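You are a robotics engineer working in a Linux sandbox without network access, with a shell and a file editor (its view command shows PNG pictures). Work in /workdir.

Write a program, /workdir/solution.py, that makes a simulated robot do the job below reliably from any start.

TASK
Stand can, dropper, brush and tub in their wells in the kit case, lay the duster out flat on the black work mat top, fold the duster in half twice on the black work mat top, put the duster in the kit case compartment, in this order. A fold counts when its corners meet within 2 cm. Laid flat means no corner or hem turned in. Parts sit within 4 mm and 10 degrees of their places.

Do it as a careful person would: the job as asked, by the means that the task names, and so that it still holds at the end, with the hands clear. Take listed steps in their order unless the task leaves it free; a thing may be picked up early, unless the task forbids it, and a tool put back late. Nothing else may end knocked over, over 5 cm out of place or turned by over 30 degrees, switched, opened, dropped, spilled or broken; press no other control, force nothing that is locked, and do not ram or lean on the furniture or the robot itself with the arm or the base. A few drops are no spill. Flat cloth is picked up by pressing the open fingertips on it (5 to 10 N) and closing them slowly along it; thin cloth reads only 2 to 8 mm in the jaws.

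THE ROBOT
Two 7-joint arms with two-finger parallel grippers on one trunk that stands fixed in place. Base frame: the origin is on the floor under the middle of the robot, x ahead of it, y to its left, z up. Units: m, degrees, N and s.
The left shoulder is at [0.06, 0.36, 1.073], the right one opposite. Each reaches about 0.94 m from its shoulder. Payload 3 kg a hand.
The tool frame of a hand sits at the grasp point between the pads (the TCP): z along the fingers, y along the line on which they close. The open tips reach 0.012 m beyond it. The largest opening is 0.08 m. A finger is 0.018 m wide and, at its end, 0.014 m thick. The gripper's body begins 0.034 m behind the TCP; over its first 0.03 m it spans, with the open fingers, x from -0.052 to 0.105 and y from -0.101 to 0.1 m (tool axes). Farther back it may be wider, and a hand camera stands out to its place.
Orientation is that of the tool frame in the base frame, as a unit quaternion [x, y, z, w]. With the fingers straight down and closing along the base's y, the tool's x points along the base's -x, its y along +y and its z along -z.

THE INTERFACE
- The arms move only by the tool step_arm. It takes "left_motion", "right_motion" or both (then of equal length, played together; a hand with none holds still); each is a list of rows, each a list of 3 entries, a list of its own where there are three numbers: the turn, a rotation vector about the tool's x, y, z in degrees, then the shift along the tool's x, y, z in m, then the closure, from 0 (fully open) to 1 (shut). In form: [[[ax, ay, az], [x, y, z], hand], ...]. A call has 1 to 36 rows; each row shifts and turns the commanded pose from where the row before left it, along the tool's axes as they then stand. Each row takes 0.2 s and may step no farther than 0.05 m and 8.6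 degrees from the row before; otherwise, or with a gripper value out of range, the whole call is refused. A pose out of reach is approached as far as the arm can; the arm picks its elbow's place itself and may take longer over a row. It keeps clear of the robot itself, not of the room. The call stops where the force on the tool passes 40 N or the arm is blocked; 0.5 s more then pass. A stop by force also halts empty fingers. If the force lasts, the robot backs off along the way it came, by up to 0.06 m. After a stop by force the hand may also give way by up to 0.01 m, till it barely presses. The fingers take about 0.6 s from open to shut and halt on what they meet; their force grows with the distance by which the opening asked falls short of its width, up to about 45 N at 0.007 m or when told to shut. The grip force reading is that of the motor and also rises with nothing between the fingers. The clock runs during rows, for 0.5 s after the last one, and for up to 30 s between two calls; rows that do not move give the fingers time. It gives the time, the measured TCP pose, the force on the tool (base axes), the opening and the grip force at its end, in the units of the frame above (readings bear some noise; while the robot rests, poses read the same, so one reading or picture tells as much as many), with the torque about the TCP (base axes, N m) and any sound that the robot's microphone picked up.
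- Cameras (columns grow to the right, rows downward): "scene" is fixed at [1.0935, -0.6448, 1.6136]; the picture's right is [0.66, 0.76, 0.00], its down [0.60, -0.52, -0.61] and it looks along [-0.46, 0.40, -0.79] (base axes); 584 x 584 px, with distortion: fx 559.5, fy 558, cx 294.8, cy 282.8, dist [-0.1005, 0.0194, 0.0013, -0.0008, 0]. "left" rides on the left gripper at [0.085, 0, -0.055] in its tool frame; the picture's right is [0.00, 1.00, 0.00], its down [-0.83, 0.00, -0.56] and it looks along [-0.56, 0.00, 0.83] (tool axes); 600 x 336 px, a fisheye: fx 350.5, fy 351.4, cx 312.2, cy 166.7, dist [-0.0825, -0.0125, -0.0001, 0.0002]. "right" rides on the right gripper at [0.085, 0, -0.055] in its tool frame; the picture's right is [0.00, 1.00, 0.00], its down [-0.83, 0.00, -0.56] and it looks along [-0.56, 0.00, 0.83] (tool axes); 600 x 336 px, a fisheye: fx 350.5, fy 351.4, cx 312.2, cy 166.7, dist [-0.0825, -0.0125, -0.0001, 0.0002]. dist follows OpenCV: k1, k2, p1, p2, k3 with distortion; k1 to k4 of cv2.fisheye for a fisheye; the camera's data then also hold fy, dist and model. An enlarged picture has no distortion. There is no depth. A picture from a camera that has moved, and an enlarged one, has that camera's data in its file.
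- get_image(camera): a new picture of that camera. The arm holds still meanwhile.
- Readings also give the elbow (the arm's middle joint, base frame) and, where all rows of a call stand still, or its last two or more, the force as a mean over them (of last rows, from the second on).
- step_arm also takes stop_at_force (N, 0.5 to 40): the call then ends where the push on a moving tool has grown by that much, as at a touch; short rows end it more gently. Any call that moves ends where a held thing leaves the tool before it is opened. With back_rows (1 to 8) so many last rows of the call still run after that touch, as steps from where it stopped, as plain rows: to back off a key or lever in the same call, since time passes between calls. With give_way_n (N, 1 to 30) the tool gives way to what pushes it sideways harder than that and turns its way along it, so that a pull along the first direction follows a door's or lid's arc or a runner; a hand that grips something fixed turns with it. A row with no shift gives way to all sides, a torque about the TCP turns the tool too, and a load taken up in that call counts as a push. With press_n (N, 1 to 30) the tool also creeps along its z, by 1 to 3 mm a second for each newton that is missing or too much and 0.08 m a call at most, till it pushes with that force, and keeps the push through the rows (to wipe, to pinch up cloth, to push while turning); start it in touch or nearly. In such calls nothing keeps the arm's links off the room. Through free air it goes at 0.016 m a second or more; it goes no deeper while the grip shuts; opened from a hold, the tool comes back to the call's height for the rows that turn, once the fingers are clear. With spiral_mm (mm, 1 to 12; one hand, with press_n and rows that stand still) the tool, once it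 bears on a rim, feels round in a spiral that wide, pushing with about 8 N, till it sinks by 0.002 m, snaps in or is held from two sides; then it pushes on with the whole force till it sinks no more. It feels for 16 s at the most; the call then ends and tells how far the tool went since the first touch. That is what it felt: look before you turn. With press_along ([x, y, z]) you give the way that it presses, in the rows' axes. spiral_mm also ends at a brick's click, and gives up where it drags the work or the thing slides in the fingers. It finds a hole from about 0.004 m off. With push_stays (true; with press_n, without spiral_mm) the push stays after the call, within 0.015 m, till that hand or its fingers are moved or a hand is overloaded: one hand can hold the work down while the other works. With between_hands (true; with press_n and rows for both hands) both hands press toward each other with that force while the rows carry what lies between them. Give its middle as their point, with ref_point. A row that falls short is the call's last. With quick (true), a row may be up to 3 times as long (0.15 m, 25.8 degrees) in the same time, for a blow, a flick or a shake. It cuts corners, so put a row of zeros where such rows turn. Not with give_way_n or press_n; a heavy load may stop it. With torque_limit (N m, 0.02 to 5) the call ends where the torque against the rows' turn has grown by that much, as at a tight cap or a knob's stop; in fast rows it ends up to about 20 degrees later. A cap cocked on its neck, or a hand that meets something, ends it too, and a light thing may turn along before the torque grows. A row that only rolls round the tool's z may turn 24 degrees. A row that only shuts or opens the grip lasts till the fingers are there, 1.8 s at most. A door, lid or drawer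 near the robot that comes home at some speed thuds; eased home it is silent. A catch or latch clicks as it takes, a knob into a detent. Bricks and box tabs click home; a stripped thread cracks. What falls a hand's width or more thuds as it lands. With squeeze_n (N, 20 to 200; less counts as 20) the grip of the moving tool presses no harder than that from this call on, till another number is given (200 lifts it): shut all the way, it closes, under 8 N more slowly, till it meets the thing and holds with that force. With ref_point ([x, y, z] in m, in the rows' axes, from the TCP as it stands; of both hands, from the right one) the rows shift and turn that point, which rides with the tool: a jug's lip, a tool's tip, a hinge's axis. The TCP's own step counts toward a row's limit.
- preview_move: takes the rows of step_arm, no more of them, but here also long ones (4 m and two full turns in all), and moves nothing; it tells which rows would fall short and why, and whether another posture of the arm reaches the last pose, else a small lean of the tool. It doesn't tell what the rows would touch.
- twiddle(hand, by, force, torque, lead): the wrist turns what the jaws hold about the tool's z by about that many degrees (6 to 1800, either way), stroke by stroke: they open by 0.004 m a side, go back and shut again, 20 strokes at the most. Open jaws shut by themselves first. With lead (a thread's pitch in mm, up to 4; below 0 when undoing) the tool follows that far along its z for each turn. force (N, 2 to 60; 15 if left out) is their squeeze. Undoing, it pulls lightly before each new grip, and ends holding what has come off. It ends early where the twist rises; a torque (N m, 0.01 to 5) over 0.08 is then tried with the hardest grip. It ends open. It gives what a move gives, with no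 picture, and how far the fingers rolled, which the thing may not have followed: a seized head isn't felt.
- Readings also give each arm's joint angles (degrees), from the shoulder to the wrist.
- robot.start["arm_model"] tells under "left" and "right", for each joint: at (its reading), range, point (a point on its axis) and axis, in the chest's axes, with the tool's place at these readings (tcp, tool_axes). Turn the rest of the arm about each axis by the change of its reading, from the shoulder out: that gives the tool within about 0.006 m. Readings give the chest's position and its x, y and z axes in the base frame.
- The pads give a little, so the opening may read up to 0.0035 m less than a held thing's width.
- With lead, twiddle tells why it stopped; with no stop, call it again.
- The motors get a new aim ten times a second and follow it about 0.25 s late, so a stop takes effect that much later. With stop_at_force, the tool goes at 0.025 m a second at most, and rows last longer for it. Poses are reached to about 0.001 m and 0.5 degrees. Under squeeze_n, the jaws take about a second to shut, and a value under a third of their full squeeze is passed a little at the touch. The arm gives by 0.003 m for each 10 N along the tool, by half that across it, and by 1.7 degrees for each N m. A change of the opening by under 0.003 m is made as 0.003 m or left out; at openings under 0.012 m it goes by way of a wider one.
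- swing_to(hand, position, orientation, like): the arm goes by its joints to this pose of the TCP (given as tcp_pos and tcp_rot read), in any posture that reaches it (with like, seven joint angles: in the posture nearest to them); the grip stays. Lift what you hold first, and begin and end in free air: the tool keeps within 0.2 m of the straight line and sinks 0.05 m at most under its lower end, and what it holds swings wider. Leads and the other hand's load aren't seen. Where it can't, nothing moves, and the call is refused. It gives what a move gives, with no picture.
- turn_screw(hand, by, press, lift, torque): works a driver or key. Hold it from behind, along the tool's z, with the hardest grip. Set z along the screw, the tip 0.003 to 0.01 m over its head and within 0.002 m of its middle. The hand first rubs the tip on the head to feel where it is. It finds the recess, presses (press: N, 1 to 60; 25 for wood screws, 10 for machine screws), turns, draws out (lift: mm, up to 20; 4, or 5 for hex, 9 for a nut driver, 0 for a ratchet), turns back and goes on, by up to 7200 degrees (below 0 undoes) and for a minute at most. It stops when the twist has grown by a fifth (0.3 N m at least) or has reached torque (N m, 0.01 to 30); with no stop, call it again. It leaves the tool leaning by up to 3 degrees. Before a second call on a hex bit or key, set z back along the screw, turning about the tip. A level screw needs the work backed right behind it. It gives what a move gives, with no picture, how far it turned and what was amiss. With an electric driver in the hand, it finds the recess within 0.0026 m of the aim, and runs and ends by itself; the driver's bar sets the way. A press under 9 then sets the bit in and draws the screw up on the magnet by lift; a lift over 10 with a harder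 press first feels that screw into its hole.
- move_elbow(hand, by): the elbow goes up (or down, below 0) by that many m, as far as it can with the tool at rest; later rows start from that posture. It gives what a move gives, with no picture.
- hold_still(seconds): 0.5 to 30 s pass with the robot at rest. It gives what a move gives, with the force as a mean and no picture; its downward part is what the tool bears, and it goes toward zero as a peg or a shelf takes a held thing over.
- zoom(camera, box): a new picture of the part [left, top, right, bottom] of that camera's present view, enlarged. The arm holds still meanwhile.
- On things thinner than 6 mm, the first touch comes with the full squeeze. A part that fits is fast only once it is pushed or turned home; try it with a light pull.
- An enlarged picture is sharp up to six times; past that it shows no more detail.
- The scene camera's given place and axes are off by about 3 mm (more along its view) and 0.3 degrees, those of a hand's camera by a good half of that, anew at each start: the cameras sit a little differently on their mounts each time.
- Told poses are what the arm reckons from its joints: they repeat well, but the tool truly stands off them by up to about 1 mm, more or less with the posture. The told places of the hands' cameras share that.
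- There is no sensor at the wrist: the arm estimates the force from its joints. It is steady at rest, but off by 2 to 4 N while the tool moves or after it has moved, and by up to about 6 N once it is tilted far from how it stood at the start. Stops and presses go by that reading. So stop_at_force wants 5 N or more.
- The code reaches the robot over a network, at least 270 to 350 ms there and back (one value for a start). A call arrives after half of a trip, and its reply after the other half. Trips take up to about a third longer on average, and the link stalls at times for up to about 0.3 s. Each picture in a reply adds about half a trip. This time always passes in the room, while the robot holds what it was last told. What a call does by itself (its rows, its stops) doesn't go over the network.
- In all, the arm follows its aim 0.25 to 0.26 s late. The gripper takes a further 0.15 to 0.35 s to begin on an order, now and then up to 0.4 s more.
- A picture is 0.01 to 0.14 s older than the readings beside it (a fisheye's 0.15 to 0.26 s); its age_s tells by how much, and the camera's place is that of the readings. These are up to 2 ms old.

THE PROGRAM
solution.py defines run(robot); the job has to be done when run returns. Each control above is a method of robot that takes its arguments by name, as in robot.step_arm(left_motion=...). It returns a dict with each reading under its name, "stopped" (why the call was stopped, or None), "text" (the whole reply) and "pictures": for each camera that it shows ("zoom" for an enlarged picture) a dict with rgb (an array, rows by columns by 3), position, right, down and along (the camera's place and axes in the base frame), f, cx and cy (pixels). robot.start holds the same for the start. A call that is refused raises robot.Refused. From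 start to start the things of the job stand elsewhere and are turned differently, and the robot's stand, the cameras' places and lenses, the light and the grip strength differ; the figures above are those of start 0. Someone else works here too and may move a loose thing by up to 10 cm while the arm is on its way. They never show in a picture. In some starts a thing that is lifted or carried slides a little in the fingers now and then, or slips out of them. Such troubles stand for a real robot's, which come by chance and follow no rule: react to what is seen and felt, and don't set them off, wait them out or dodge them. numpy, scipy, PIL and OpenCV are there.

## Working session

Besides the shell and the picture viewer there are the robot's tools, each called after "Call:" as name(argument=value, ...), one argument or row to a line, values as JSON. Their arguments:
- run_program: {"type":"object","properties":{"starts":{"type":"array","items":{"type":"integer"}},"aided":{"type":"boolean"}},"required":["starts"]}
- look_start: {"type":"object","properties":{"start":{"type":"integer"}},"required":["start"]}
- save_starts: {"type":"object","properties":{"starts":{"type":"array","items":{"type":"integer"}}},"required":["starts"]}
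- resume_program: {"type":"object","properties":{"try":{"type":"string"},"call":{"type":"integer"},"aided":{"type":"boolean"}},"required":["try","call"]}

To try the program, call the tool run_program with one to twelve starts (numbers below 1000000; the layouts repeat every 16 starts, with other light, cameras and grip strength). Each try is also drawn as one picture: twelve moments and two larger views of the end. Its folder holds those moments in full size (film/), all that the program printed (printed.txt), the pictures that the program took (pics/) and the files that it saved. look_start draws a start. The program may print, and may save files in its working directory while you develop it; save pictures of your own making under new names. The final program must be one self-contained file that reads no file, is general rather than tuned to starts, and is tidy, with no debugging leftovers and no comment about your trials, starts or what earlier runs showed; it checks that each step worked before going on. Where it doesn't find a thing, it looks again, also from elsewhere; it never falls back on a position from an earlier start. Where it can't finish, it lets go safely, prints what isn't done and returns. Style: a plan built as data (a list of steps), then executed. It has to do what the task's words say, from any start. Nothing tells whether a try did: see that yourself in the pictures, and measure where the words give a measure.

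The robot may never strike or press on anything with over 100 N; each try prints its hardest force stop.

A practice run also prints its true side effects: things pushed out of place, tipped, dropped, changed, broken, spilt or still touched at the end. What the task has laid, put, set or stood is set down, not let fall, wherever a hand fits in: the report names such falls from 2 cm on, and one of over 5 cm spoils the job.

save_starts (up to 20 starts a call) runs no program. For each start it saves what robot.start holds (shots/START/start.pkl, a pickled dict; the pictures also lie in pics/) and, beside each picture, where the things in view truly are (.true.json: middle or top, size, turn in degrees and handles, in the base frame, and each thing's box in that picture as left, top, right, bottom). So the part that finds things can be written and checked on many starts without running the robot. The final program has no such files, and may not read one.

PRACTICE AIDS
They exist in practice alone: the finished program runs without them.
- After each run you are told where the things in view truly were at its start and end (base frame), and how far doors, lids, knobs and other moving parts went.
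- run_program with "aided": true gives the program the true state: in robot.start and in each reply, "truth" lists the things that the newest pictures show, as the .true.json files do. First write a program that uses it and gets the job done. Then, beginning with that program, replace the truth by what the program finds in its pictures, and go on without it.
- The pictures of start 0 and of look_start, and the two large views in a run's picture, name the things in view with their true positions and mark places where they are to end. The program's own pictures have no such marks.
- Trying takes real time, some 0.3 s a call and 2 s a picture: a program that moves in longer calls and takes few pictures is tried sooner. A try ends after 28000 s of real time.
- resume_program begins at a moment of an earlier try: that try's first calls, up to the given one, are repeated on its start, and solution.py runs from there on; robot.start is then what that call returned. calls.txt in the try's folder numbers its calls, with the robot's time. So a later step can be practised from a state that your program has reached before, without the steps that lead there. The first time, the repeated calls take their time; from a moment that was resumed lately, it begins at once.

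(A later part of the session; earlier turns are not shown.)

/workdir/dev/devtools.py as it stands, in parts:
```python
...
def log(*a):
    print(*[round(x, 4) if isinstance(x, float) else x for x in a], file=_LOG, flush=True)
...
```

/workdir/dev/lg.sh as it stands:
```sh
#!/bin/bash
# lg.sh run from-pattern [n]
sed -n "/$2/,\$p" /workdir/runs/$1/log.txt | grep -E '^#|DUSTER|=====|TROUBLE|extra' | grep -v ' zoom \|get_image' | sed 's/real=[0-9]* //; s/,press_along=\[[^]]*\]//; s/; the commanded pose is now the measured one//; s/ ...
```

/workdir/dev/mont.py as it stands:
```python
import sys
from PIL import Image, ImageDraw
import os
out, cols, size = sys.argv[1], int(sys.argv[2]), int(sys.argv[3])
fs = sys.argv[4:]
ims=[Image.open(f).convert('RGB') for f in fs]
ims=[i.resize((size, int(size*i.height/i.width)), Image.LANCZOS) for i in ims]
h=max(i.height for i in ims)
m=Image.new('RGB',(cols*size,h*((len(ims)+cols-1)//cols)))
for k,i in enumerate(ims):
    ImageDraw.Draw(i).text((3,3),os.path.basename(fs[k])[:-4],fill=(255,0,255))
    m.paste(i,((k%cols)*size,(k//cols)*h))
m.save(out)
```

Call:
run_program(
  starts=[4,8,20,24,36,40],
  aided=true,
)

```text
start 4: the program ran to its end; ended at 310 s after 102 calls; force stops 0; side effects: none; picture: runs/035_start4/film.png
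truly, at the start (base frame, m): spray can middle [0.896, -0.428, 0.794], turned 105.0 degrees; oil dropper middle [0.709, -0.367, 0.777], turned 77.0 degrees; dusting brush middle [0.78, -0.343, 0.785], turned 126.0 degrees; swab tub middle [0.847, -0.353, 0.779], turned 93.0 degrees; duster middle [0.672, 0.145, 0.756], its own corners [[0.592, 0.24, 0.746], [0.564, 0.058, 0.745], [0.774, 0.051, 0.745], [0.784, 0.231, 0.745]], 54% lying open; black work mat top top [0.73, -0.145, 0.742], turned -90.0 degrees; kit case compartment top [0.675, -0.517, 0.744], turned -90.0 degrees; kit case middle [0.71, -0.517, 0.757], turned -90.0 degrees; rag dish middle [0.674, 0.145, 0.751], turned -92.0 degrees; new battery middle [0.62, 0.288, 0.771], turned -82.0 degrees; thick lens middle [0.718, 0.36, 0.85], turned -90.0 degrees; reflector cup middle [0.718, 0.36, 0.833], turned -90.0 degrees; lantern head middle [0.718, 0.36, 0.825], turned -90.0 degrees; light puck middle [0.718, 0.36, 0.826], turned -90.0 degrees
truly, at the end (base frame, m): spray can middle [0.896, -0.428, 0.794], turned 105.0 degrees; oil dropper middle [0.709, -0.368, 0.777], turned 77.0 degrees; dusting brush middle [0.78, -0.343, 0.785], turned 127.0 degrees; swab tub middle [0.847, -0.353, 0.779], turned 93.0 degrees; duster middle [0.698, -0.193, 0.747], its own corners [[0.786, -0.164, 0.747], [0.782, -0.17, 0.743], [0.78, -0.166, 0.745], [0.782, -0.163, 0.746]], 26% lying open; black work mat top top [0.73, -0.145, 0.742], turned -90.0 degrees; kit case compartment top [0.675, -0.517, 0.744], turned -90.0 degrees; new battery middle [0.62, 0.288, 0.771], turned -82.0 degrees; thick lens middle [0.718, 0.36, 0.85], turned -90.0 degrees; reflector cup middle [0.718, 0.36, 0.833], turned -90.0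 degrees; lantern head middle [0.718, 0.36, 0.825], turned -90.0 degrees; light puck middle [0.718, 0.36, 0.826], turned -90.0 degrees; rag dish middle [0.674, 0.145, 0.751], turned -92.0 degrees; lantern body middle [0.718, 0.36, 0.769], turned -90.0 degrees; scrap tray middle [0.862, 0.26, 0.755], turned -90.0 degrees; dead battery middle [0.85, 0.47, 0.771], turned -90.0 degrees
0.056 0.0015
f1 [5,0] [2,2] 2.4@24/2.2@24
pinch 8.4@17/4.6@24
  lift [[11,108],[23,-102],[25,-100],[15,107]] 
  undone 8 [[-4,133],[1,-133],[3,-132],[0,132]]
  tugged [[-3,134],[2,-133],[3,-133],[-1,132]]
pinch 2.6@16/5.8@3
  lift [[9,104],[13,-107],[15,-106],[9,106]] 
  undone 11 [[1,129],[-2,-131],[0,-131],[2,133]]
  tugged [[1,132],[-3,-133],[-2,-133],[3,134]]
pinch 2.6@18/4.8@24
  lift [[7,104],[9,-108],[11,-107],[8,107]] 
  hang [[4,29],[4,1],[10,-5],[11,27]] 35
  B20 [[7,109],[3,110],[8,105],[9,112]] 7
  B10 [[6,108],[5,106],[8,102],[10,110]] 9
  A10 [[7,108],[4,106],[8,101],[9,109]] 9
  C10 [[4,108],[4,105],[7,102],[9,110]] 9
  done [[-2,2],[-2,-1],[2,-4],[2,3]] 8 0.247

start 8: the program ran to its end; ended at 219 s after 81 calls; force stops 0; side effects: none; picture: runs/035_start8/film.png
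truly, at the start (base frame, m): spray can middle [0.843, -0.365, 0.794], turned -91.0 degrees; oil dropper middle [0.934, -0.328, 0.777], turned 92.0 degrees; dusting brush middle [0.694, -0.348, 0.785], turned 26.0 degrees; swab tub middle [0.785, -0.347, 0.779], turned -89.0 degrees; duster middle [0.676, 0.14, 0.756], its own corners [[0.595, 0.234, 0.746], [0.568, 0.053, 0.745], [0.778, 0.045, 0.745], [0.787, 0.226, 0.745]], 54% lying open; black work mat top top [0.73, -0.145, 0.742], turned -90.0 degrees; kit case compartment top [0.675, -0.517, 0.744], turned -90.0 degrees; rag dish middle [0.678, 0.139, 0.751], turned -92.0 degrees; new battery middle [0.62, 0.288, 0.771], turned -82.0 degrees; thick lens middle [0.718, 0.36, 0.85], turned -90.0 degrees; lantern head middle [0.718, 0.36, 0.825], turned -90.0 degrees; lantern body middle [0.718, 0.36, 0.769], turned -90.0 degrees
truly, at the end (base frame, m): spray can middle [0.843, -0.365, 0.794], turned -91.0 degrees; oil dropper middle [0.934, -0.328, 0.777], turned 92.0 degrees; dusting brush middle [0.668, -0.383, 0.754], turned 119.0 degrees; swab tub middle [0.752, -0.383, 0.779], turned -87.0 degrees; duster middle [0.69, -0.197, 0.747], its own corners [[0.769, -0.153, 0.743], [0.75, -0.204, 0.743], [0.782, -0.185, 0.743], [0.784, -0.183, 0.744]], 29% lying open; black work mat top top [0.73, -0.145, 0.742], turned -90.0 degrees; kit case compartment top [0.675, -0.517, 0.744], turned -90.0 degrees; new battery middle [0.62, 0.288, 0.771], turned -82.0 degrees; thick lens middle [0.718, 0.36, 0.85], turned -90.0 degrees; reflector cup middle [0.718, 0.36, 0.833], turned -90.0 degrees; lantern head middle [0.718, 0.36, 0.825], turned -90.0 degrees; rag dish middle [0.678, 0.139, 0.751], turned -92.0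 degrees; lantern body middle [0.718, 0.36, 0.769], turned -90.0 degrees; scrap tray middle [0.862, 0.26, 0.755], turned -90.0 degrees; dead battery middle [0.85, 0.47, 0.771], turned -90.0 degrees
0.056 0.0
f1 [-23,19] [5,12] 2.0@43/2.0@41
pinch 3.0@44/2.0@36
  lift [[-1,114],[6,-114],[3,-100],[-30,122]] 
  undone 13 [[12,122],[3,-135],[1,-122],[-16,135]]
  tugged [[10,125],[3,-138],[0,-127],[-13,140]]
pinch 3.2@42/3.0@35
  lift [[8,104],[11,-105],[7,-91],[-17,118]] 
  hang [[9,18],[8,-5],[5,-13],[-17,23]] 50
  B20 [[7,110],[6,107],[6,87],[-23,126]] 48
  A10 [[7,108],[8,104],[6,83],[-21,123]] 48
  C10 [[6,108],[6,104],[5,84],[-25,124]] 50
  B10 [[8,108],[6,105],[-8,71],[-22,124]] 55
  done [[12,6],[11,3],[-5,-31],[-18,22]] 54 0.282

start 20: the program ran to its end; ended at 284 s after 98 calls; force stops 0; side effects: none; picture: runs/035_start20/film.png
truly, at the start (base frame, m): spray can middle [0.896, -0.428, 0.794], turned 105.0 degrees; oil dropper middle [0.709, -0.367, 0.777], turned 77.0 degrees; dusting brush middle [0.78, -0.343, 0.785], turned 126.0 degrees; swab tub middle [0.847, -0.353, 0.779], turned 93.0 degrees; duster middle [0.672, 0.145, 0.756], its own corners [[0.592, 0.24, 0.746], [0.564, 0.058, 0.745], [0.774, 0.051, 0.745], [0.784, 0.231, 0.745]], 54% lying open; black work mat top top [0.73, -0.145, 0.742], turned -90.0 degrees; kit case compartment top [0.675, -0.517, 0.744], turned -90.0 degrees; rag dish middle [0.674, 0.145, 0.751], turned -92.0 degrees; new battery middle [0.62, 0.288, 0.771], turned -82.0 degrees; sponge middle [0.2, -0.67, 0.776]
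truly, at the end (base frame, m): spray can middle [0.896, -0.428, 0.794], turned 105.0 degrees; oil dropper middle [0.707, -0.364, 0.777], turned 77.0 degrees; dusting brush middle [0.744, -0.368, 0.754], turned 126.0 degrees; swab tub middle [0.847, -0.353, 0.779], turned 93.0 degrees; duster middle [0.696, -0.203, 0.748], its own corners [[0.779, -0.155, 0.743], [0.776, -0.203, 0.743], [0.784, -0.182, 0.743], [0.787, -0.177, 0.744]], 28% lying open; black work mat top top [0.73, -0.145, 0.742], turned -90.0 degrees; kit case compartment top [0.675, -0.517, 0.744], turned -90.0 degrees; new battery middle [0.62, 0.288, 0.771], turned -82.0 degrees; thick lens middle [0.718, 0.36, 0.85], turned -90.0 degrees; reflector cup middle [0.718, 0.36, 0.833], turned -90.0 degrees; lantern head middle [0.718, 0.36, 0.825], turned -90.0 degrees; rag dish middle [0.674, 0.145, 0.751], turned -92.0 degrees; lantern body middle [0.718, 0.36, 0.769], turned -90.0 degrees; scrap tray middle [0.862, 0.26, 0.755], turned -90.0 degrees; dead battery middle [0.85, 0.47, 0.771], turned -90.0 degrees
0.064 0.0
f1 [-28,15] [4,15] 1.8@30/2.2@28
pinch 8.8@38/9.5@35
  lift [[0,125],[25,-105],[27,-87],[-31,137]] 
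  undone 6 [[5,125],[7,-141],[11,-124],[-23,140]]
  tugged [[6,126],[7,-143],[10,-125],[-22,142]]
pinch 7.6@28/3.2@37
  lift [[1,122],[27,-102],[28,-83],[-26,135]] 
  undone 7 [[6,125],[4,-141],[9,-124],[-19,140]]
  tugged [[6,125],[5,-142],[9,-125],[-19,142]]
pinch 8.5@36/4.0@33
  lift [[13,107],[28,-97],[29,-81],[-10,124]] 
  hang [[6,18],[10,-15],[14,-14],[-21,13]] 54
  A10 [[9,110],[5,107],[16,65],[-13,125]] 66
  B20 [[11,113],[9,110],[16,85],[-9,129]] 51
  C10 [[10,111],[8,105],[13,82],[-9,126]] 49
  B10 [[9,111],[9,105],[14,81],[-10,125]] 50
  done [[4,5],[4,-1],[8,-23],[-15,19]] 48 0.257

start 24: the program ran to its end; ended at 181 s after 67 calls; force stops 0; side effects: none; picture: runs/035_start24/film.png
truly, at the start (base frame, m): spray can middle [0.843, -0.365, 0.794], turned -91.0 degrees; oil dropper middle [0.934, -0.328, 0.777], turned 92.0 degrees; dusting brush middle [0.694, -0.348, 0.785], turned 26.0 degrees; swab tub middle [0.785, -0.347, 0.779], turned -89.0 degrees; duster middle [0.676, 0.14, 0.756], its own corners [[0.595, 0.234, 0.746], [0.568, 0.053, 0.745], [0.778, 0.045, 0.745], [0.787, 0.226, 0.745]], 54% lying open; black work mat top top [0.73, -0.145, 0.742], turned -90.0 degrees; kit case compartment top [0.675, -0.517, 0.744], turned -90.0 degrees; rag dish middle [0.678, 0.139, 0.751], turned -92.0 degrees; thick lens middle [0.718, 0.36, 0.85], turned -90.0 degrees; reflector cup middle [0.718, 0.36, 0.833], turned -90.0 degrees; new battery middle [0.62, 0.288, 0.771], turned -82.0 degrees; lantern head middle [0.718, 0.36, 0.825], turned -90.0 degrees; kit case middle [0.71, -0.517, 0.757], turned -90.0 degrees; lantern body middle [0.718, 0.36, 0.769], turned -90.0 degrees; scrap tray middle [0.862, 0.26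, 0.755], turned -90.0 degrees
truly, at the end (base frame, m): spray can middle [0.843, -0.365, 0.794], turned -91.0 degrees; oil dropper middle [0.934, -0.328, 0.777], turned 92.0 degrees; dusting brush middle [0.642, -0.376, 0.754], turned 120.0 degrees; swab tub middle [0.772, -0.366, 0.779], turned -95.0 degrees; duster middle [0.697, -0.191, 0.746], its own corners [[0.791, -0.166, 0.743], [0.78, -0.171, 0.743], [0.78, -0.164, 0.745], [0.78, -0.157, 0.745]], 27% lying open; black work mat top top [0.73, -0.145, 0.742], turned -90.0 degrees; kit case compartment top [0.675, -0.517, 0.744], turned -90.0 degrees; new battery middle [0.62, 0.288, 0.771], turned -82.0 degrees; thick lens middle [0.718, 0.36, 0.85], turned -90.0 degrees; reflector cup middle [0.718, 0.36, 0.833], turned -90.0 degrees; lantern head middle [0.718, 0.36, 0.825], turned -90.0 degrees; rag dish middle [0.678, 0.139, 0.751], turned -92.0 degrees; lantern body middle [0.718, 0.36, 0.769], turned -90.0 degrees; scrap tray middle [0.862, 0.26, 0.755], turned -90.0 degrees
0.064 0.0
f1 [9,0] [0,1] 2.2@30/2.1@36
pinch 3.4@39/3.7@39
  lift [[2,106],[9,-106],[10,-104],[12,108]] 
  hang [[-1,18],[2,-1],[7,-10],[17,28]] 40
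  B20 [[3,115],[4,110],[8,106],[16,112]] 14
  C10 [[4,111],[5,106],[9,100],[17,111]] 13
  A10 [[3,113],[5,107],[10,99],[15,112]] 15
  B10 [[1,113],[3,108],[8,102],[15,112]] 14
  done [[-6,5],[-3,-1],[1,-7],[8,3]] 14 0.26

start 36: the program ran to its end; ended at 192 s after 66 calls; force stops 0; side effects: none; picture: runs/035_start36/film.png
truly, at the start (base frame, m): spray can middle [0.896, -0.428, 0.794], turned 105.0 degrees; oil dropper middle [0.709, -0.367, 0.777], turned 77.0 degrees; dusting brush middle [0.78, -0.343, 0.785], turned 126.0 degrees; swab tub middle [0.847, -0.353, 0.779], turned 93.0 degrees; duster middle [0.672, 0.145, 0.756], its own corners [[0.592, 0.24, 0.746], [0.564, 0.058, 0.745], [0.774, 0.051, 0.745], [0.784, 0.231, 0.745]], 54% lying open; black work mat top top [0.73, -0.145, 0.742], turned -90.0 degrees; kit case compartment top [0.675, -0.517, 0.744], turned -90.0 degrees; rag dish middle [0.674, 0.145, 0.751], turned -92.0 degrees; new battery middle [0.62, 0.288, 0.771], turned -82.0 degrees; thick lens middle [0.718, 0.36, 0.85], turned -90.0 degrees
truly, at the end (base frame, m): spray can middle [0.896, -0.428, 0.794], turned 105.0 degrees; oil dropper middle [0.707, -0.361, 0.777], turned 72.0 degrees; dusting brush middle [0.746, -0.368, 0.754], turned 123.0 degrees; swab tub middle [0.847, -0.353, 0.779], turned 93.0 degrees; duster middle [0.702, -0.188, 0.746], its own corners [[0.793, -0.17, 0.746], [0.791, -0.175, 0.743], [0.792, -0.17, 0.744], [0.782, -0.155, 0.746]], 27% lying open; black work mat top top [0.73, -0.145, 0.742], turned -90.0 degrees; kit case compartment top [0.675, -0.517, 0.744], turned -90.0 degrees; new battery middle [0.62, 0.288, 0.771], turned -82.0 degrees; thick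 lens middle [0.718, 0.36, 0.85], turned -90.0 degrees; lantern head middle [0.718, 0.36, 0.825], turned -90.0 degrees; rag dish middle [0.674, 0.145, 0.751], turned -93.0 degrees; lantern body middle [0.718, 0.36, 0.769], turned -90.0 degrees; scrap tray middle [0.862, 0.26, 0.755], turned -90.0 degrees; dead battery middle [0.85, 0.47, 0.771], turned -90.0 degrees
0.056 0.0015
f1 [7,1] [1,1] 2.5@26/2.2@21
pinch 3.1@39/4.5@13
  lift [[9,106],[19,-104],[21,-103],[16,109]] 
  hang [[0,18],[14,-6],[14,-16],[16,20]] 38
  A10 [[1,114],[14,106],[18,97],[13,113]] 24
  B10 [[4,114],[16,107],[17,101],[17,113]] 19
  C10 [[0,114],[15,107],[17,100],[14,113]] 21
  B20 [[1,117],[16,109],[17,105],[17,114]] 21
  done [[-13,7],[3,-1],[5,-6],[4,0]] 22 0.249

start 40: the program ran to its end; ended at 269 s after 97 calls; force stops 0; side effects: none; picture: runs/035_start40/film.png
truly, at the start (base frame, m): spray can middle [0.843, -0.365, 0.794], turned -91.0 degrees; oil dropper middle [0.934, -0.328, 0.777], turned 92.0 degrees; dusting brush middle [0.694, -0.348, 0.785], turned 26.0 degrees; swab tub middle [0.785, -0.347, 0.779], turned -89.0 degrees; duster middle [0.676, 0.14, 0.756], its own corners [[0.595, 0.234, 0.746], [0.568, 0.053, 0.745], [0.778, 0.045, 0.745], [0.787, 0.226, 0.745]], 54% lying open; black work mat top top [0.73, -0.145, 0.742], turned -90.0 degrees; kit case compartment top [0.675, -0.517, 0.744], turned -90.0 degrees; rag dish middle [0.678, 0.139, 0.751], turned -92.0 degrees; new battery middle [0.62, 0.288, 0.771], turned -82.0 degrees; thick lens middle [0.718, 0.36, 0.85], turned -90.0 degrees; reflector cup middle [0.718, 0.36, 0.833], turned -90.0 degrees; lantern head middle [0.718, 0.36, 0.825], turned -90.0 degrees; light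 puck middle [0.718, 0.36, 0.826], turned -90.0 degrees
truly, at the end (base frame, m): spray can middle [0.843, -0.365, 0.794], turned -91.0 degrees; oil dropper middle [0.934, -0.328, 0.777], turned 92.0 degrees; dusting brush middle [0.64, -0.329, 0.755], turned 114.0 degrees; swab tub middle [0.758, -0.378, 0.779], turned -103.0 degrees; duster middle [0.696, -0.2, 0.748], its own corners [[0.783, -0.18, 0.744], [0.782, -0.185, 0.743], [0.781, -0.177, 0.745], [0.776, -0.162, 0.748]], 26% lying open; black work mat top top [0.73, -0.145, 0.742], turned -90.0 degrees; kit case compartment top [0.675, -0.517, 0.744], turned -90.0 degrees; new battery middle [0.62, 0.288, 0.771], turned -82.0 degrees; thick lens middle [0.718, 0.36, 0.85], turned -90.0 degrees; reflector cup middle [0.718, 0.36, 0.833], turned -90.0 degrees; lantern head middle [0.718, 0.36, 0.825], turned -90.0 degrees; light puck middle [0.718, 0.36, 0.826], turned -90.0 degrees; rag dish middle [0.678, 0.139, 0.751], turned -92.0 degrees; lantern body middle [0.718, 0.36, 0.769], turned -90.0 degrees; scrap tray middle [0.862, 0.26, 0.755], turned -90.0 degrees; dead battery middle [0.85, 0.47, 0.771], turned -90.0 degrees
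0.056 0.0
f1 [3,0] [2,2] 2.4@32/2.1@33
pinch 6.3@21/8.7@32
  lift [[5,114],[15,-114],[18,-112],[12,109]] 
  undone 11 [[-2,135],[-1,-133],[2,-132],[2,130]]
  tugged [[-3,136],[-1,-133],[1,-135],[3,132]]
pinch 7.5@20/9.0@32
  lift [[4,118],[12,-111],[14,-111],[14,110]] 
  undone 13 [[-3,136],[-2,-131],[2,-132],[4,127]]
  tugged [[-3,137],[-1,-132],[2,-135],[2,130]]
pinch 2.4@22/3.9@32
  lift [[1,118],[13,-104],[18,-104],[11,107]] 
  hang [[-6,11],[5,-10],[9,-27],[9,14]] 45
  A10 [[-4,121],[-1,107],[16,86],[9,109]] 40
  C10 [[-5,122],[3,106],[11,97],[9,110]] 29
  B10 [[-7,122],[3,108],[10,98],[9,111]] 29
  B20 [[-10,124],[4,111],[10,103],[8,112]] 29
  done [[-11,10],[1,-1],[6,-7],[4,-2]] 24 0.248
```

```bash
cd /workdir; for s in 8 20 24; do echo == $s; W=230 bash dev/lg.sh 035_start$s 'DUSTER flat' 19 | grep -v '^#[0-9]* t=[0-9.]* l[0-9]*,r[0-9]*   | l \[.5[0-9]*,.25' | cut -c1-215; done; ls runs/035_start8/pics/*zoom.png runs/035_start20/pics/*zoom.png
```

```text
== 8
   DUSTER flat [[.842,.019,.743],[.864,-.248,.743],[.595,-.266,.743],[.584,-.017,.753]] open .96 top .759 
#25 t=74.8 l18,r18   | l [.6016,-.0242,.7797] F[-1.4,.2,.6] w.0 g31.2 | r [.6078,-.2552,.7789] F[.7,-.5,-.3] w.0 g33.4
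#26 t=76.5 l4,r4,stop_at_force=7   | l [.6009,-.0229,.7579] F[.7,-.3,1.2] w.0 g3.8 | r [.6084,-.2529,.7584] F[.7,-.9,-.3] w.0 g34.0
#27 t=79.7 l12,r12,press_n=4   | l [.5806,-.0156,.7566] F[.5,-1.2,4.2] w.0 g3.3 | r [.6009,-.2601,.7559] F[1.2,2.6,3.5] w.0 g34.0
#28 t=81.2 l3,r3   | l [.5807,-.0152,.8546] F[.0,-.1,.1] w.0 g3.8 | r [.5999,-.2621,.8537] F[.5,-1.3,-.8] w.0 g33.5
   DUSTER taut [[.826,.023,.743],[.855,-.241,.743],[.586,-.267,.743],[.568,-.018,.751]] open .98 top .755 
===== fold 1
#31 t=9.3 l18,r18   | l [.7076,-.0154,.7795] F[-1.5,.5,.1] w.04 g.0 | r [.7231,-.2359,.7788] F[.5,-1.6,-.7] w.04 g.1
#32 t=92.0 l4,r4,stop_at_force=7   | l [.7083,-.0135,.7587] F[.3,-1.4,.0] w.04 g.0 | r [.7236,-.2334,.758] F[.0,-.3,1.2] w.04 g.0
#33 t=97.8 l14,r14,press_n=7   | l [.7092,-.0147,.7563] F[1.1,-.8,6.3] w.002 g43.4 | r [.7243,-.2327,.7557] F[.4,.3,6.4] w.002 g4.7
#34 t=10.0 l7,r7   | l [.7087,-.0139,.8946] F[-.6,.8,-.6] w.002 g42.9 | r [.7231,-.2341,.8963] F[.1,-1.2,-.2] w.002 g41.1
#35 t=102.1 l5,r5   | l [.8096,-.0612,.9001] F[-.5,.7,-.8] w.002 g42.9 | r [.7336,-.267,.9002] F[.2,-.3,.2] w.002 g4.8
#36 t=105.7 l14,r14   | l [.6797,-.0162,.7617] F[.0,.4,.6] w.002 g42.9 | r [.6026,-.2184,.7611] F[1.3,.3,.0] w.002 g4.7
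#37 t=108.8 l11,r11   | l [.6655,-.0103,.8608] F[-.4,1.6,-.7] w.0297 g.1 | r [.5878,-.2131,.8611] F[.5,.3,-.7] w.0302 g.2
#38 t=112.0 l12,r12   | l [.5189,.2499,.9795] F[-.9,.1,-1.4] w.0408 g.2 | r [.5402,-.1441,1.1283] F[1.4,-.7,.6] w.0382 g.1
   DUSTER fold1 [[.792,-.023,.743],[.709,-.278,.747],[.7,-.288,.743],[.807,-.049,.743]] open .55 top .755 
===== fold 2
#40 t=118.9 l27,r27   | l [.6462,-.115,.7823] F[.3,.6,-.2] w.0558 g.1 | r [.7496,-.1585,.7833] F[1.6,-1.1,-.4] w.0542 g.1
== 20
   DUSTER flat [[.87,-.006,.743],[.859,-.273,.743],[.591,-.265,.743],[.607,.003,.743]] open 1.0 top .749 
#26 t=77.8 l17,r17   | l [.6165,-.0105,.7797] F[.5,.9,1.4] w.0 g28.7 | r [.6035,-.2528,.7798] F[1.4,-.7,.9] w.0 g28.8
#27 t=79.5 l4,r4,stop_at_force=7   | l [.6177,-.0099,.757] F[-.4,1.8,1.0] w.0 g28.7 | r [.6031,-.253,.7571] F[1.9,-1.2,.6] w.0 g29.2
#28 t=82.8 l12,r12,press_n=4   | l [.6054,-.0075,.756] F[.9,2.1,2.7] w.0 g28.4 | r [.593,-.2544,.7565] F[2.6,.6,3.0] w.0 g28.2
#29 t=84.9 l3,r3   | l [.6058,-.0063,.8539] F[.2,1.3,2.5] w.0 g28.9 | r [.5924,-.2543,.8552] F[3.9,-1.9,1.4] w.0 g28.8
   DUSTER taut [[.861,-.005,.743],[.851,-.271,.743],[.582,-.265,.743],[.595,.005,.743]] open 1.0 top .748 
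===== fold 1
#32 t=93.5 l17,r17   | l [.7319,-.0206,.7804] F[.4,1.3,-.2] w.04 g.1 | r [.7196,-.2455,.7797] F[.8,-1.4,-1.0] w.0403 g.1
#33 t=95.2 l4,r4,stop_at_force=7   | l [.7319,-.021,.7576] F[.7,1.3,.7] w.04 g.0 | r [.72,-.2466,.7575] F[.2,-1.6,1.2] w.0403 g.0
#34 t=101.8 l14,r14,press_n=7   | l [.7321,-.0218,.7559] F[1.0,.0,7.0] w.0018 g3.5 | r [.7212,-.2467,.7563] F[.5,-.6,7.5] w.0022 g28.5
#35 t=104.2 l7,r7   | l [.7314,-.0212,.898] F[-.1,1.1,1.1] w.0018 g3.5 | r [.7204,-.2467,.8967] F[2.1,-.8,.1] w.0022 g28.6
#36 t=105.9 l4,r4   | l [.8095,-.0577,.8992] F[-.5,.8,.2] w.0018 g3.3 | r [.7337,-.2703,.8995] F[1.3,.4,-.4] w.0022 g28.7
#37 t=109.5 l14,r14   | l [.6826,-.0123,.7627] F[2.4,.3,4.4] w.0016 g3.5 | r [.6017,-.2227,.7608] F[2.1,.1,1.1] w.0022 g28.9
#38 t=113.3 l11,r11   | l [.6678,-.0061,.8603] F[-.9,1.7,1.1] w.0299 g.0 | r [.588,-.2173,.8604] F[.8,-.2,.5] w.0304 g.0
#39 t=117.0 l12,r12   | l [.5199,.2496,.98] F[1.1,1.5,1.2] w.0409 g.0 | r [.5399,-.1451,1.1279] F[1.3,-1.4,.0] w.0394 g.0
   DUSTER fold1 [[.783,-.015,.743],[.713,-.276,.746],[.704,-.289,.744],[.804,-.039,.743]] open .54 top .759 
===== fold 2
#41 t=124.5 l27,r27   | l [.6383,-.1174,.783] F[-.4,1.0,-.2] w.0639 g.0 | r [.7428,-.1597,.7843] F[1.2,-1.3,-1.0] w.0634 g.0
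== 24
   DUSTER flat [[.863,.006,.743],[.866,-.262,.743],[.596,-.264,.743],[.596,-.001,.743]] open .99 top .759 
#27 t=83.8 l18,r18   | l [.6103,-.0136,.7809] F[.5,-2.0,-.2] w.0 g3.1 | r [.6071,-.2521,.7787] F[-.3,-2.0,.2] w.0 g27.6
#28 t=85.5 l4,r4,stop_at_force=7   | l [.6092,-.0134,.7574] F[.1,-.5,1.0] w.0 g3.3 | r [.6094,-.2518,.7582] F[-.2,-.2,1.7] w.0 g27.5
#29 t=88.8 l12,r12,press_n=4   | l [.5965,-.0092,.7564] F[1.9,-3.7,3.5] w.0 g3.2 | r [.6005,-.2558,.7566] F[2.2,1.4,3.7] w.0 g27.5
#30 t=91.0 l3,r3   | l [.5976,-.0085,.8547] F[1.1,-.8,.9] w.0 g29.9 | r [.6007,-.2569,.8555] F[.9,1.3,.3] w.0 g27.7
   DUSTER taut [[.85,.011,.743],[.858,-.256,.743],[.588,-.267,.743],[.584,.003,.743]] open 1.0 top .749 
===== fold 1
#33 t=10.1 l18,r18   | l [.7249,-.0134,.7791] F[1.8,-1.2,1.0] w.04 g.2 | r [.7234,-.2403,.7782] F[.8,-.5,.4] w.04 g.2
#34 t=101.8 l4,r4,stop_at_force=7   | l [.7227,-.0142,.7572] F[.5,-1.0,1.6] w.04 g.0 | r [.7262,-.2414,.7578] F[.9,1.3,1.5] w.04 g.1
#35 t=105.7 l14,r14,press_n=7   | l [.7231,-.0149,.7564] F[1.5,-.3,5.8] w.0022 g3.5 | r [.7266,-.2409,.7562] F[-.9,1.1,7.4] w.0021 g36.5
#36 t=107.9 l7,r7   | l [.7225,-.0143,.8963] F[.7,-1.8,1.7] w.0022 g3.8 | r [.7268,-.2412,.8969] F[.2,.4,-.3] w.0021 g36.5
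#37 t=109.9 l5,r5   | l [.8101,-.0578,.9002] F[.8,-2.2,2.5] w.0022 g3.4 | r [.7328,-.2703,.9005] F[.0,1.4,1.0] w.0021 g36.2
#38 t=113.7 l14,r14   | l [.6802,-.0113,.7609] F[.6,-2.7,3.3] w.0022 g3.4 | r [.602,-.2224,.7606] F[.8,.6,2.9] w.0021 g36.7
#39 t=116.9 l11,r11   | l [.6659,-.0061,.8617] F[.0,-.3,.2] w.0301 g.0 | r [.5876,-.2177,.8604] F[.3,.3,.8] w.0298 g.2
   DUSTER fold1 [[.798,-.027,.743],[.709,-.282,.746],[.709,-.283,.743],[.789,-.024,.743]] open .52 top .76 
===== fold 2
#42 t=127.7 l27,r27   | l [.635,-.1155,.7832] F[-1.8,-.9,1.3] w.0622 g.0 | r [.7415,-.1522,.7828] F[-1.1,.9,-.5] w.0628 g.1
runs/035_start20/pics/004_zoom.png
runs/035_start20/pics/019_zoom.png
runs/035_start20/pics/035_zoom.png
runs/035_start20/pics/043_zoom.png
runs/035_start20/pics/056_zoom.png
runs/035_start20/pics/069_zoom.png
runs/035_start20/pics/077_zoom.png
runs/035_start20/pics/090_zoom.png
runs/035_start20/pics/097_zoom.png
runs/035_start20/pics/127_zoom.png
runs/035_start8/pics/004_zoom.png
runs/035_start8/pics/018_zoom.png
runs/035_start8/pics/034_zoom.png
runs/035_start8/pics/042_zoom.png
runs/035_start8/pics/055_zoom.png
runs/035_start8/pics/069_zoom.png
runs/035_start8/pics/076_zoom.png
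runs/035_start8/pics/107_zoom.png
```

```bash
cd /workdir && python3 dev/mont.py /tmp/m.png 4 420 runs/035_start8/pics/{018,034,042,055}_zoom.png runs/035_start20/pics/{035,043,056,127}_zoom.png $(ls runs/035_start24/pics/*zoom.png | sed -n 3,6p)
```

```text
(no output)
```

View /tmp/m.png

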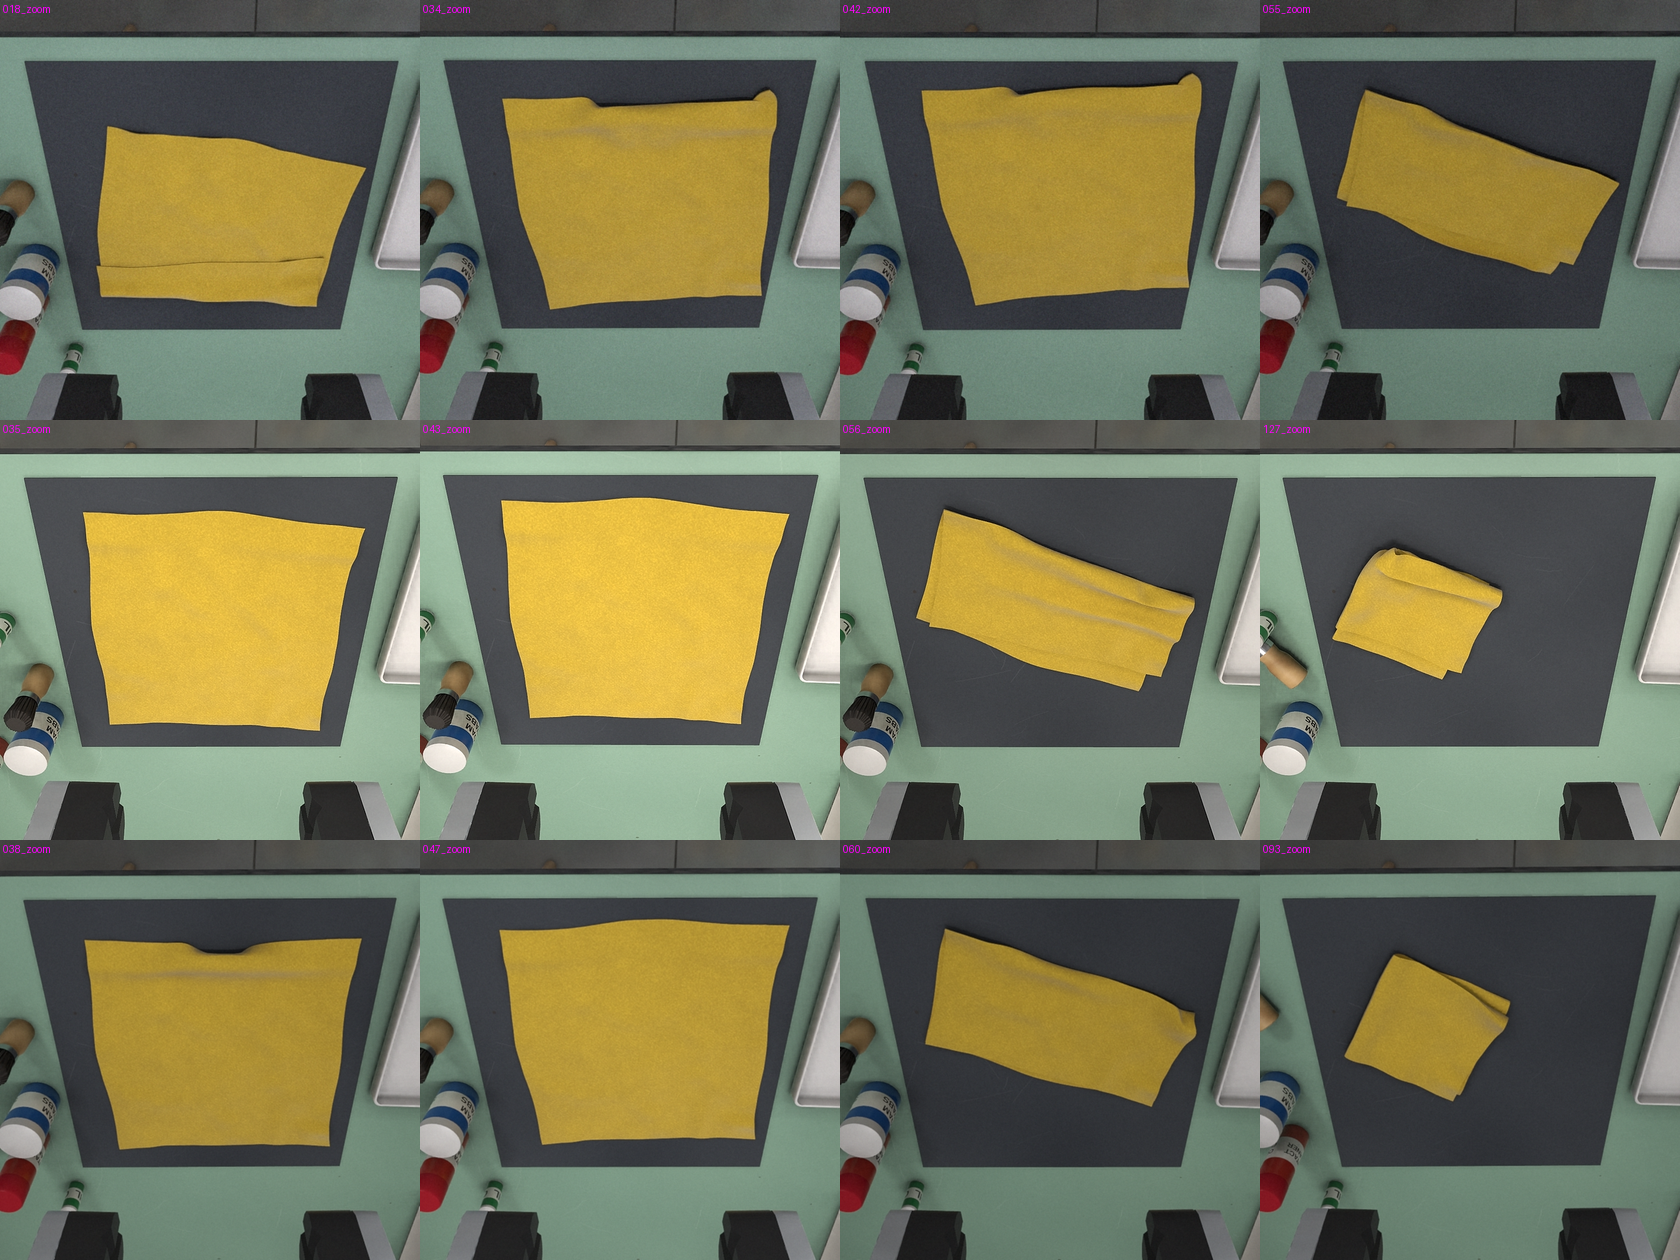

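```bash
cd /workdir && python3 - <<'E'
import json, glob, numpy as np
def h(a): return np.array([np.cos(np.radians(a)), np.sin(np.radians(a)), 0])
def mm(v): return str((np.array(v)*1000).round().astype(int).tolist()).replace(' ', '')
for f in sorted(glob.glob('runs/033_*/log.txt')):
    R=[json.loads(l[4:]) for l in open(f) if l.startswith('REC')]
    print(f.split('/')[1])
    for r in R:
        C=np.array(r['C'])
        if r['stage']=='f1':
            if r['tag']=='lift':
                l,q=np.array(r['left']),np.array(r['right']); v=(l-q)*[1,1,0]; v/=np.linalg.norm(v); u=np.cross(v,[0,0,1])
                print('  lift',mm([(C[0]-l)@u,(C[3]-l)@u,(C[1]-q)@u,(C[2]-q)@u]),mm([(C[3]-C[0])@v,(C[2]-C[1])@v]))
            else:
                F=np.array([-h(160),h(70)]).T
                print('  ',r['tag'],mm((C[3]-C[0])@F),mm((C[2]-C[1])@F), mm((C[[0,3]]-r['left'])@F) if 'left' in r else '', mm((C[[1,2]]-r['right'])@F) if 'left' in r else '')
E
```

```text
033_start20
  lift [-103,108,-110,108] [0,4]
   laid [7,1] [2,2] [[116,21],[123,22]] [[121,-22],[123,-20]]
   done [6,0] [2,2]  
033_start24
  lift [-104,105,-110,108] [-1,3]
   laid [4,0] [2,3] [[117,21],[121,21]] [[122,-24],[124,-21]]
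   done [3,0] [2,3]  
033_start36
  lift [-103,107,-110,109] [0,2]
   laid [8,2] [4,3] [[116,22],[124,24]] [[119,-24],[123,-21]]
   done [8,3] [3,2]  
033_start4
  lift [-103,107,-109,108] [-1,2]
   laid [7,1] [1,-2] [[115,22],[122,22]] [[123,-18],[124,-20]]
   done [8,0] [0,0]  
033_start40
  lift [-103,107,-108,109] [1,3]
   laid [6,2] [4,1] [[117,19],[122,21]] [[120,-23],[124,-22]]
   done [5,3] [3,1]  
033_start8
  lift [-104,105,-108,108] [2,3]
   laid [7,1] [2,2] [[117,22],[124,24]] [[121,-24],[123,-22]]
   done [7,1] [1,1]  
```

```bash
cd /workdir && for s in 4 8 20 24 36 40; do grep -o 't=[0-9.]* real=[0-9]*' runs/035_start$s/log.txt | tail -1; stat -c %y runs/035_start$s/film.png; done; python3 - <<'E'
import json, glob, numpy as np
def mm(v): return str((np.array(v)*1000).round().astype(int).tolist()).replace(' ', '')
for f in sorted(glob.glob('runs/03[345]_*/log.txt')):
    R=[json.loads(l[4:]) for l in open(f) if l.startswith('REC')]
    r=[r for r in R if r['stage']=='f1' and r['tag']=='done'][0]
    Q=np.array(r['Q']); C=np.array(r['C']); t=Q[2]-Q[3]; t/=np.linalg.norm(t); a=np.cross(t,[0,0,1]); m=(Q[2]+Q[3])/2
    F=np.array([-a,-t]).T
    l=[r for r in R if r['stage']=='f2' and r['tag']=='lift']
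    s=''
    if l:
        l=l[0]; X=(np.array(l['C'])-l['right'])@F; s=f"{mm(X)} L{mm((np.array(l['left'])-m)@F)} R{mm((np.array(l['right'])-m)@F)} {mm(l['w'])}"
    print(f.split('/')[1][:11].ljust(11), mm((Q[:2]-m)@F), mm((C-m)@F), s)
E
```

```text
t=309.3 real=1320
1970-01-01 00:00:00.000000000 +0000
t=218.7 real=934
1970-01-01 00:00:00.000000000 +0000
t=282.9 real=1137
1970-01-01 00:00:00.000000000 +0000
t=180.1 real=792
1970-01-01 00:00:00.000000000 +0000
t=191.3 real=833
1970-01-01 00:00:00.000000000 +0000
t=268.0 real=1110
1970-01-01 00:00:00.000000000 +0000
033_start20 [[-129,133],[-129,-139]] [[-7,134],[-3,-136],[0,-134],[0,134]] [[-2,105],[12,-105],[13,-102],[7,101]] L[-119,4] R[-12,4] [4,9]
033_start24 [[-127,132],[-129,-138]] [[-3,133],[-3,-137],[-1,-134],[0,133]] [[8,99],[18,-98],[21,-93],[16,93]] L[-121,5] R[-12,3] [3,3]
033_start36 [[-128,132],[-127,-138]] [[-6,134],[-3,-135],[1,-133],[2,137]] [[9,98],[13,-101],[22,-92],[19,96]] L[-119,5] R[-12,4] [7,3]
033_start4  [[-129,132],[-130,-138]] [[-6,134],[-2,-135],[-2,-135],[1,134]] [[2,104],[9,-105],[10,-105],[12,99]] L[-120,4] R[-13,3] [7,10]
033_start40 [[-129,132],[-129,-139]] [[-5,132],[-3,-136],[0,-135],[1,135]] [[-2,104],[7,-105],[10,-102],[7,100]] L[-121,3] R[-12,4] [3,9]
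033_start8  [[-129,131],[-128,-139]] [[-8,133],[-3,-136],[-2,-135],[-1,135]] [[-1,105],[11,-109],[12,-104],[8,100]] L[-120,4] R[-13,3] [4,8]
034_start20 [[-129,131],[-128,-139]] [[-4,131],[-5,-137],[0,-135],[1,135]] [[-8,100],[21,-94],[27,-85],[1,95]] L[-124,2] R[-11,1] [3,4]
034_start24 [[-128,132],[-129,-138]] [[-5,134],[-3,-135],[-1,-134],[0,135]] [[-2,89],[6,-90],[9,-90],[3,90]] L[-123,0] R[-10,1] [4,5]
034_start36 [[-128,131],[-128,-138]] [[-6,136],[-1,-133],[1,-132],[3,137]] 
034_start4  [[-129,133],[-129,-138]] [[-7,134],[-2,-135],[-2,-135],[1,135]] 
034_start40 [[-130,130],[-129,-138]] [[-3,131],[-3,-138],[0,-136],[0,133]] 
034_start8  [[-128,128],[-128,-139]] [[-8,132],[-3,-138],[-2,-134],[-2,135]] [[11,82],[26,-95],[29,-87],[17,84]] L[-128,0] R[-15,1] [3,4]
035_start20 [[-130,130],[-125,-135]] [[1,134],[0,-135],[4,-120],[-28,149]] [[0,125],[25,-105],[27,-87],[-31,137]] L[-124,0] R[-11,-1] [9,10]
035_start24 [[-125,124],[-130,-137]] [[-8,136],[-2,-135],[-2,-134],[1,136]] [[2,106],[9,-106],[10,-104],[12,108]] L[-124,-1] R[-11,0] [3,4]
035_start36 [[-127,131],[-128,-138]] [[-5,137],[0,-133],[1,-132],[2,137]] [[9,106],[19,-104],[21,-103],[16,109]] L[-123,0] R[-11,0] [3,4]
035_start4  [[-127,133],[-129,-137]] [[-4,134],[-2,-135],[-1,-134],[2,134]] [[11,108],[23,-102],[25,-100],[15,107]] L[-124,0] R[-11,0] [8,5]
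035_start40 [[-127,135],[-129,-137]] [[-2,133],[-2,-137],[0,-135],[1,133]] [[5,114],[15,-114],[18,-112],[12,109]] L[-123,0] R[-11,0] [6,9]
035_start8  [[-137,134],[-131,-138]] [[-1,124],[-8,-137],[-3,-125],[-25,143]] [[-1,114],[6,-114],[3,-100],[-30,122]] L[-123,0] R[-11,1] [3,2]
```

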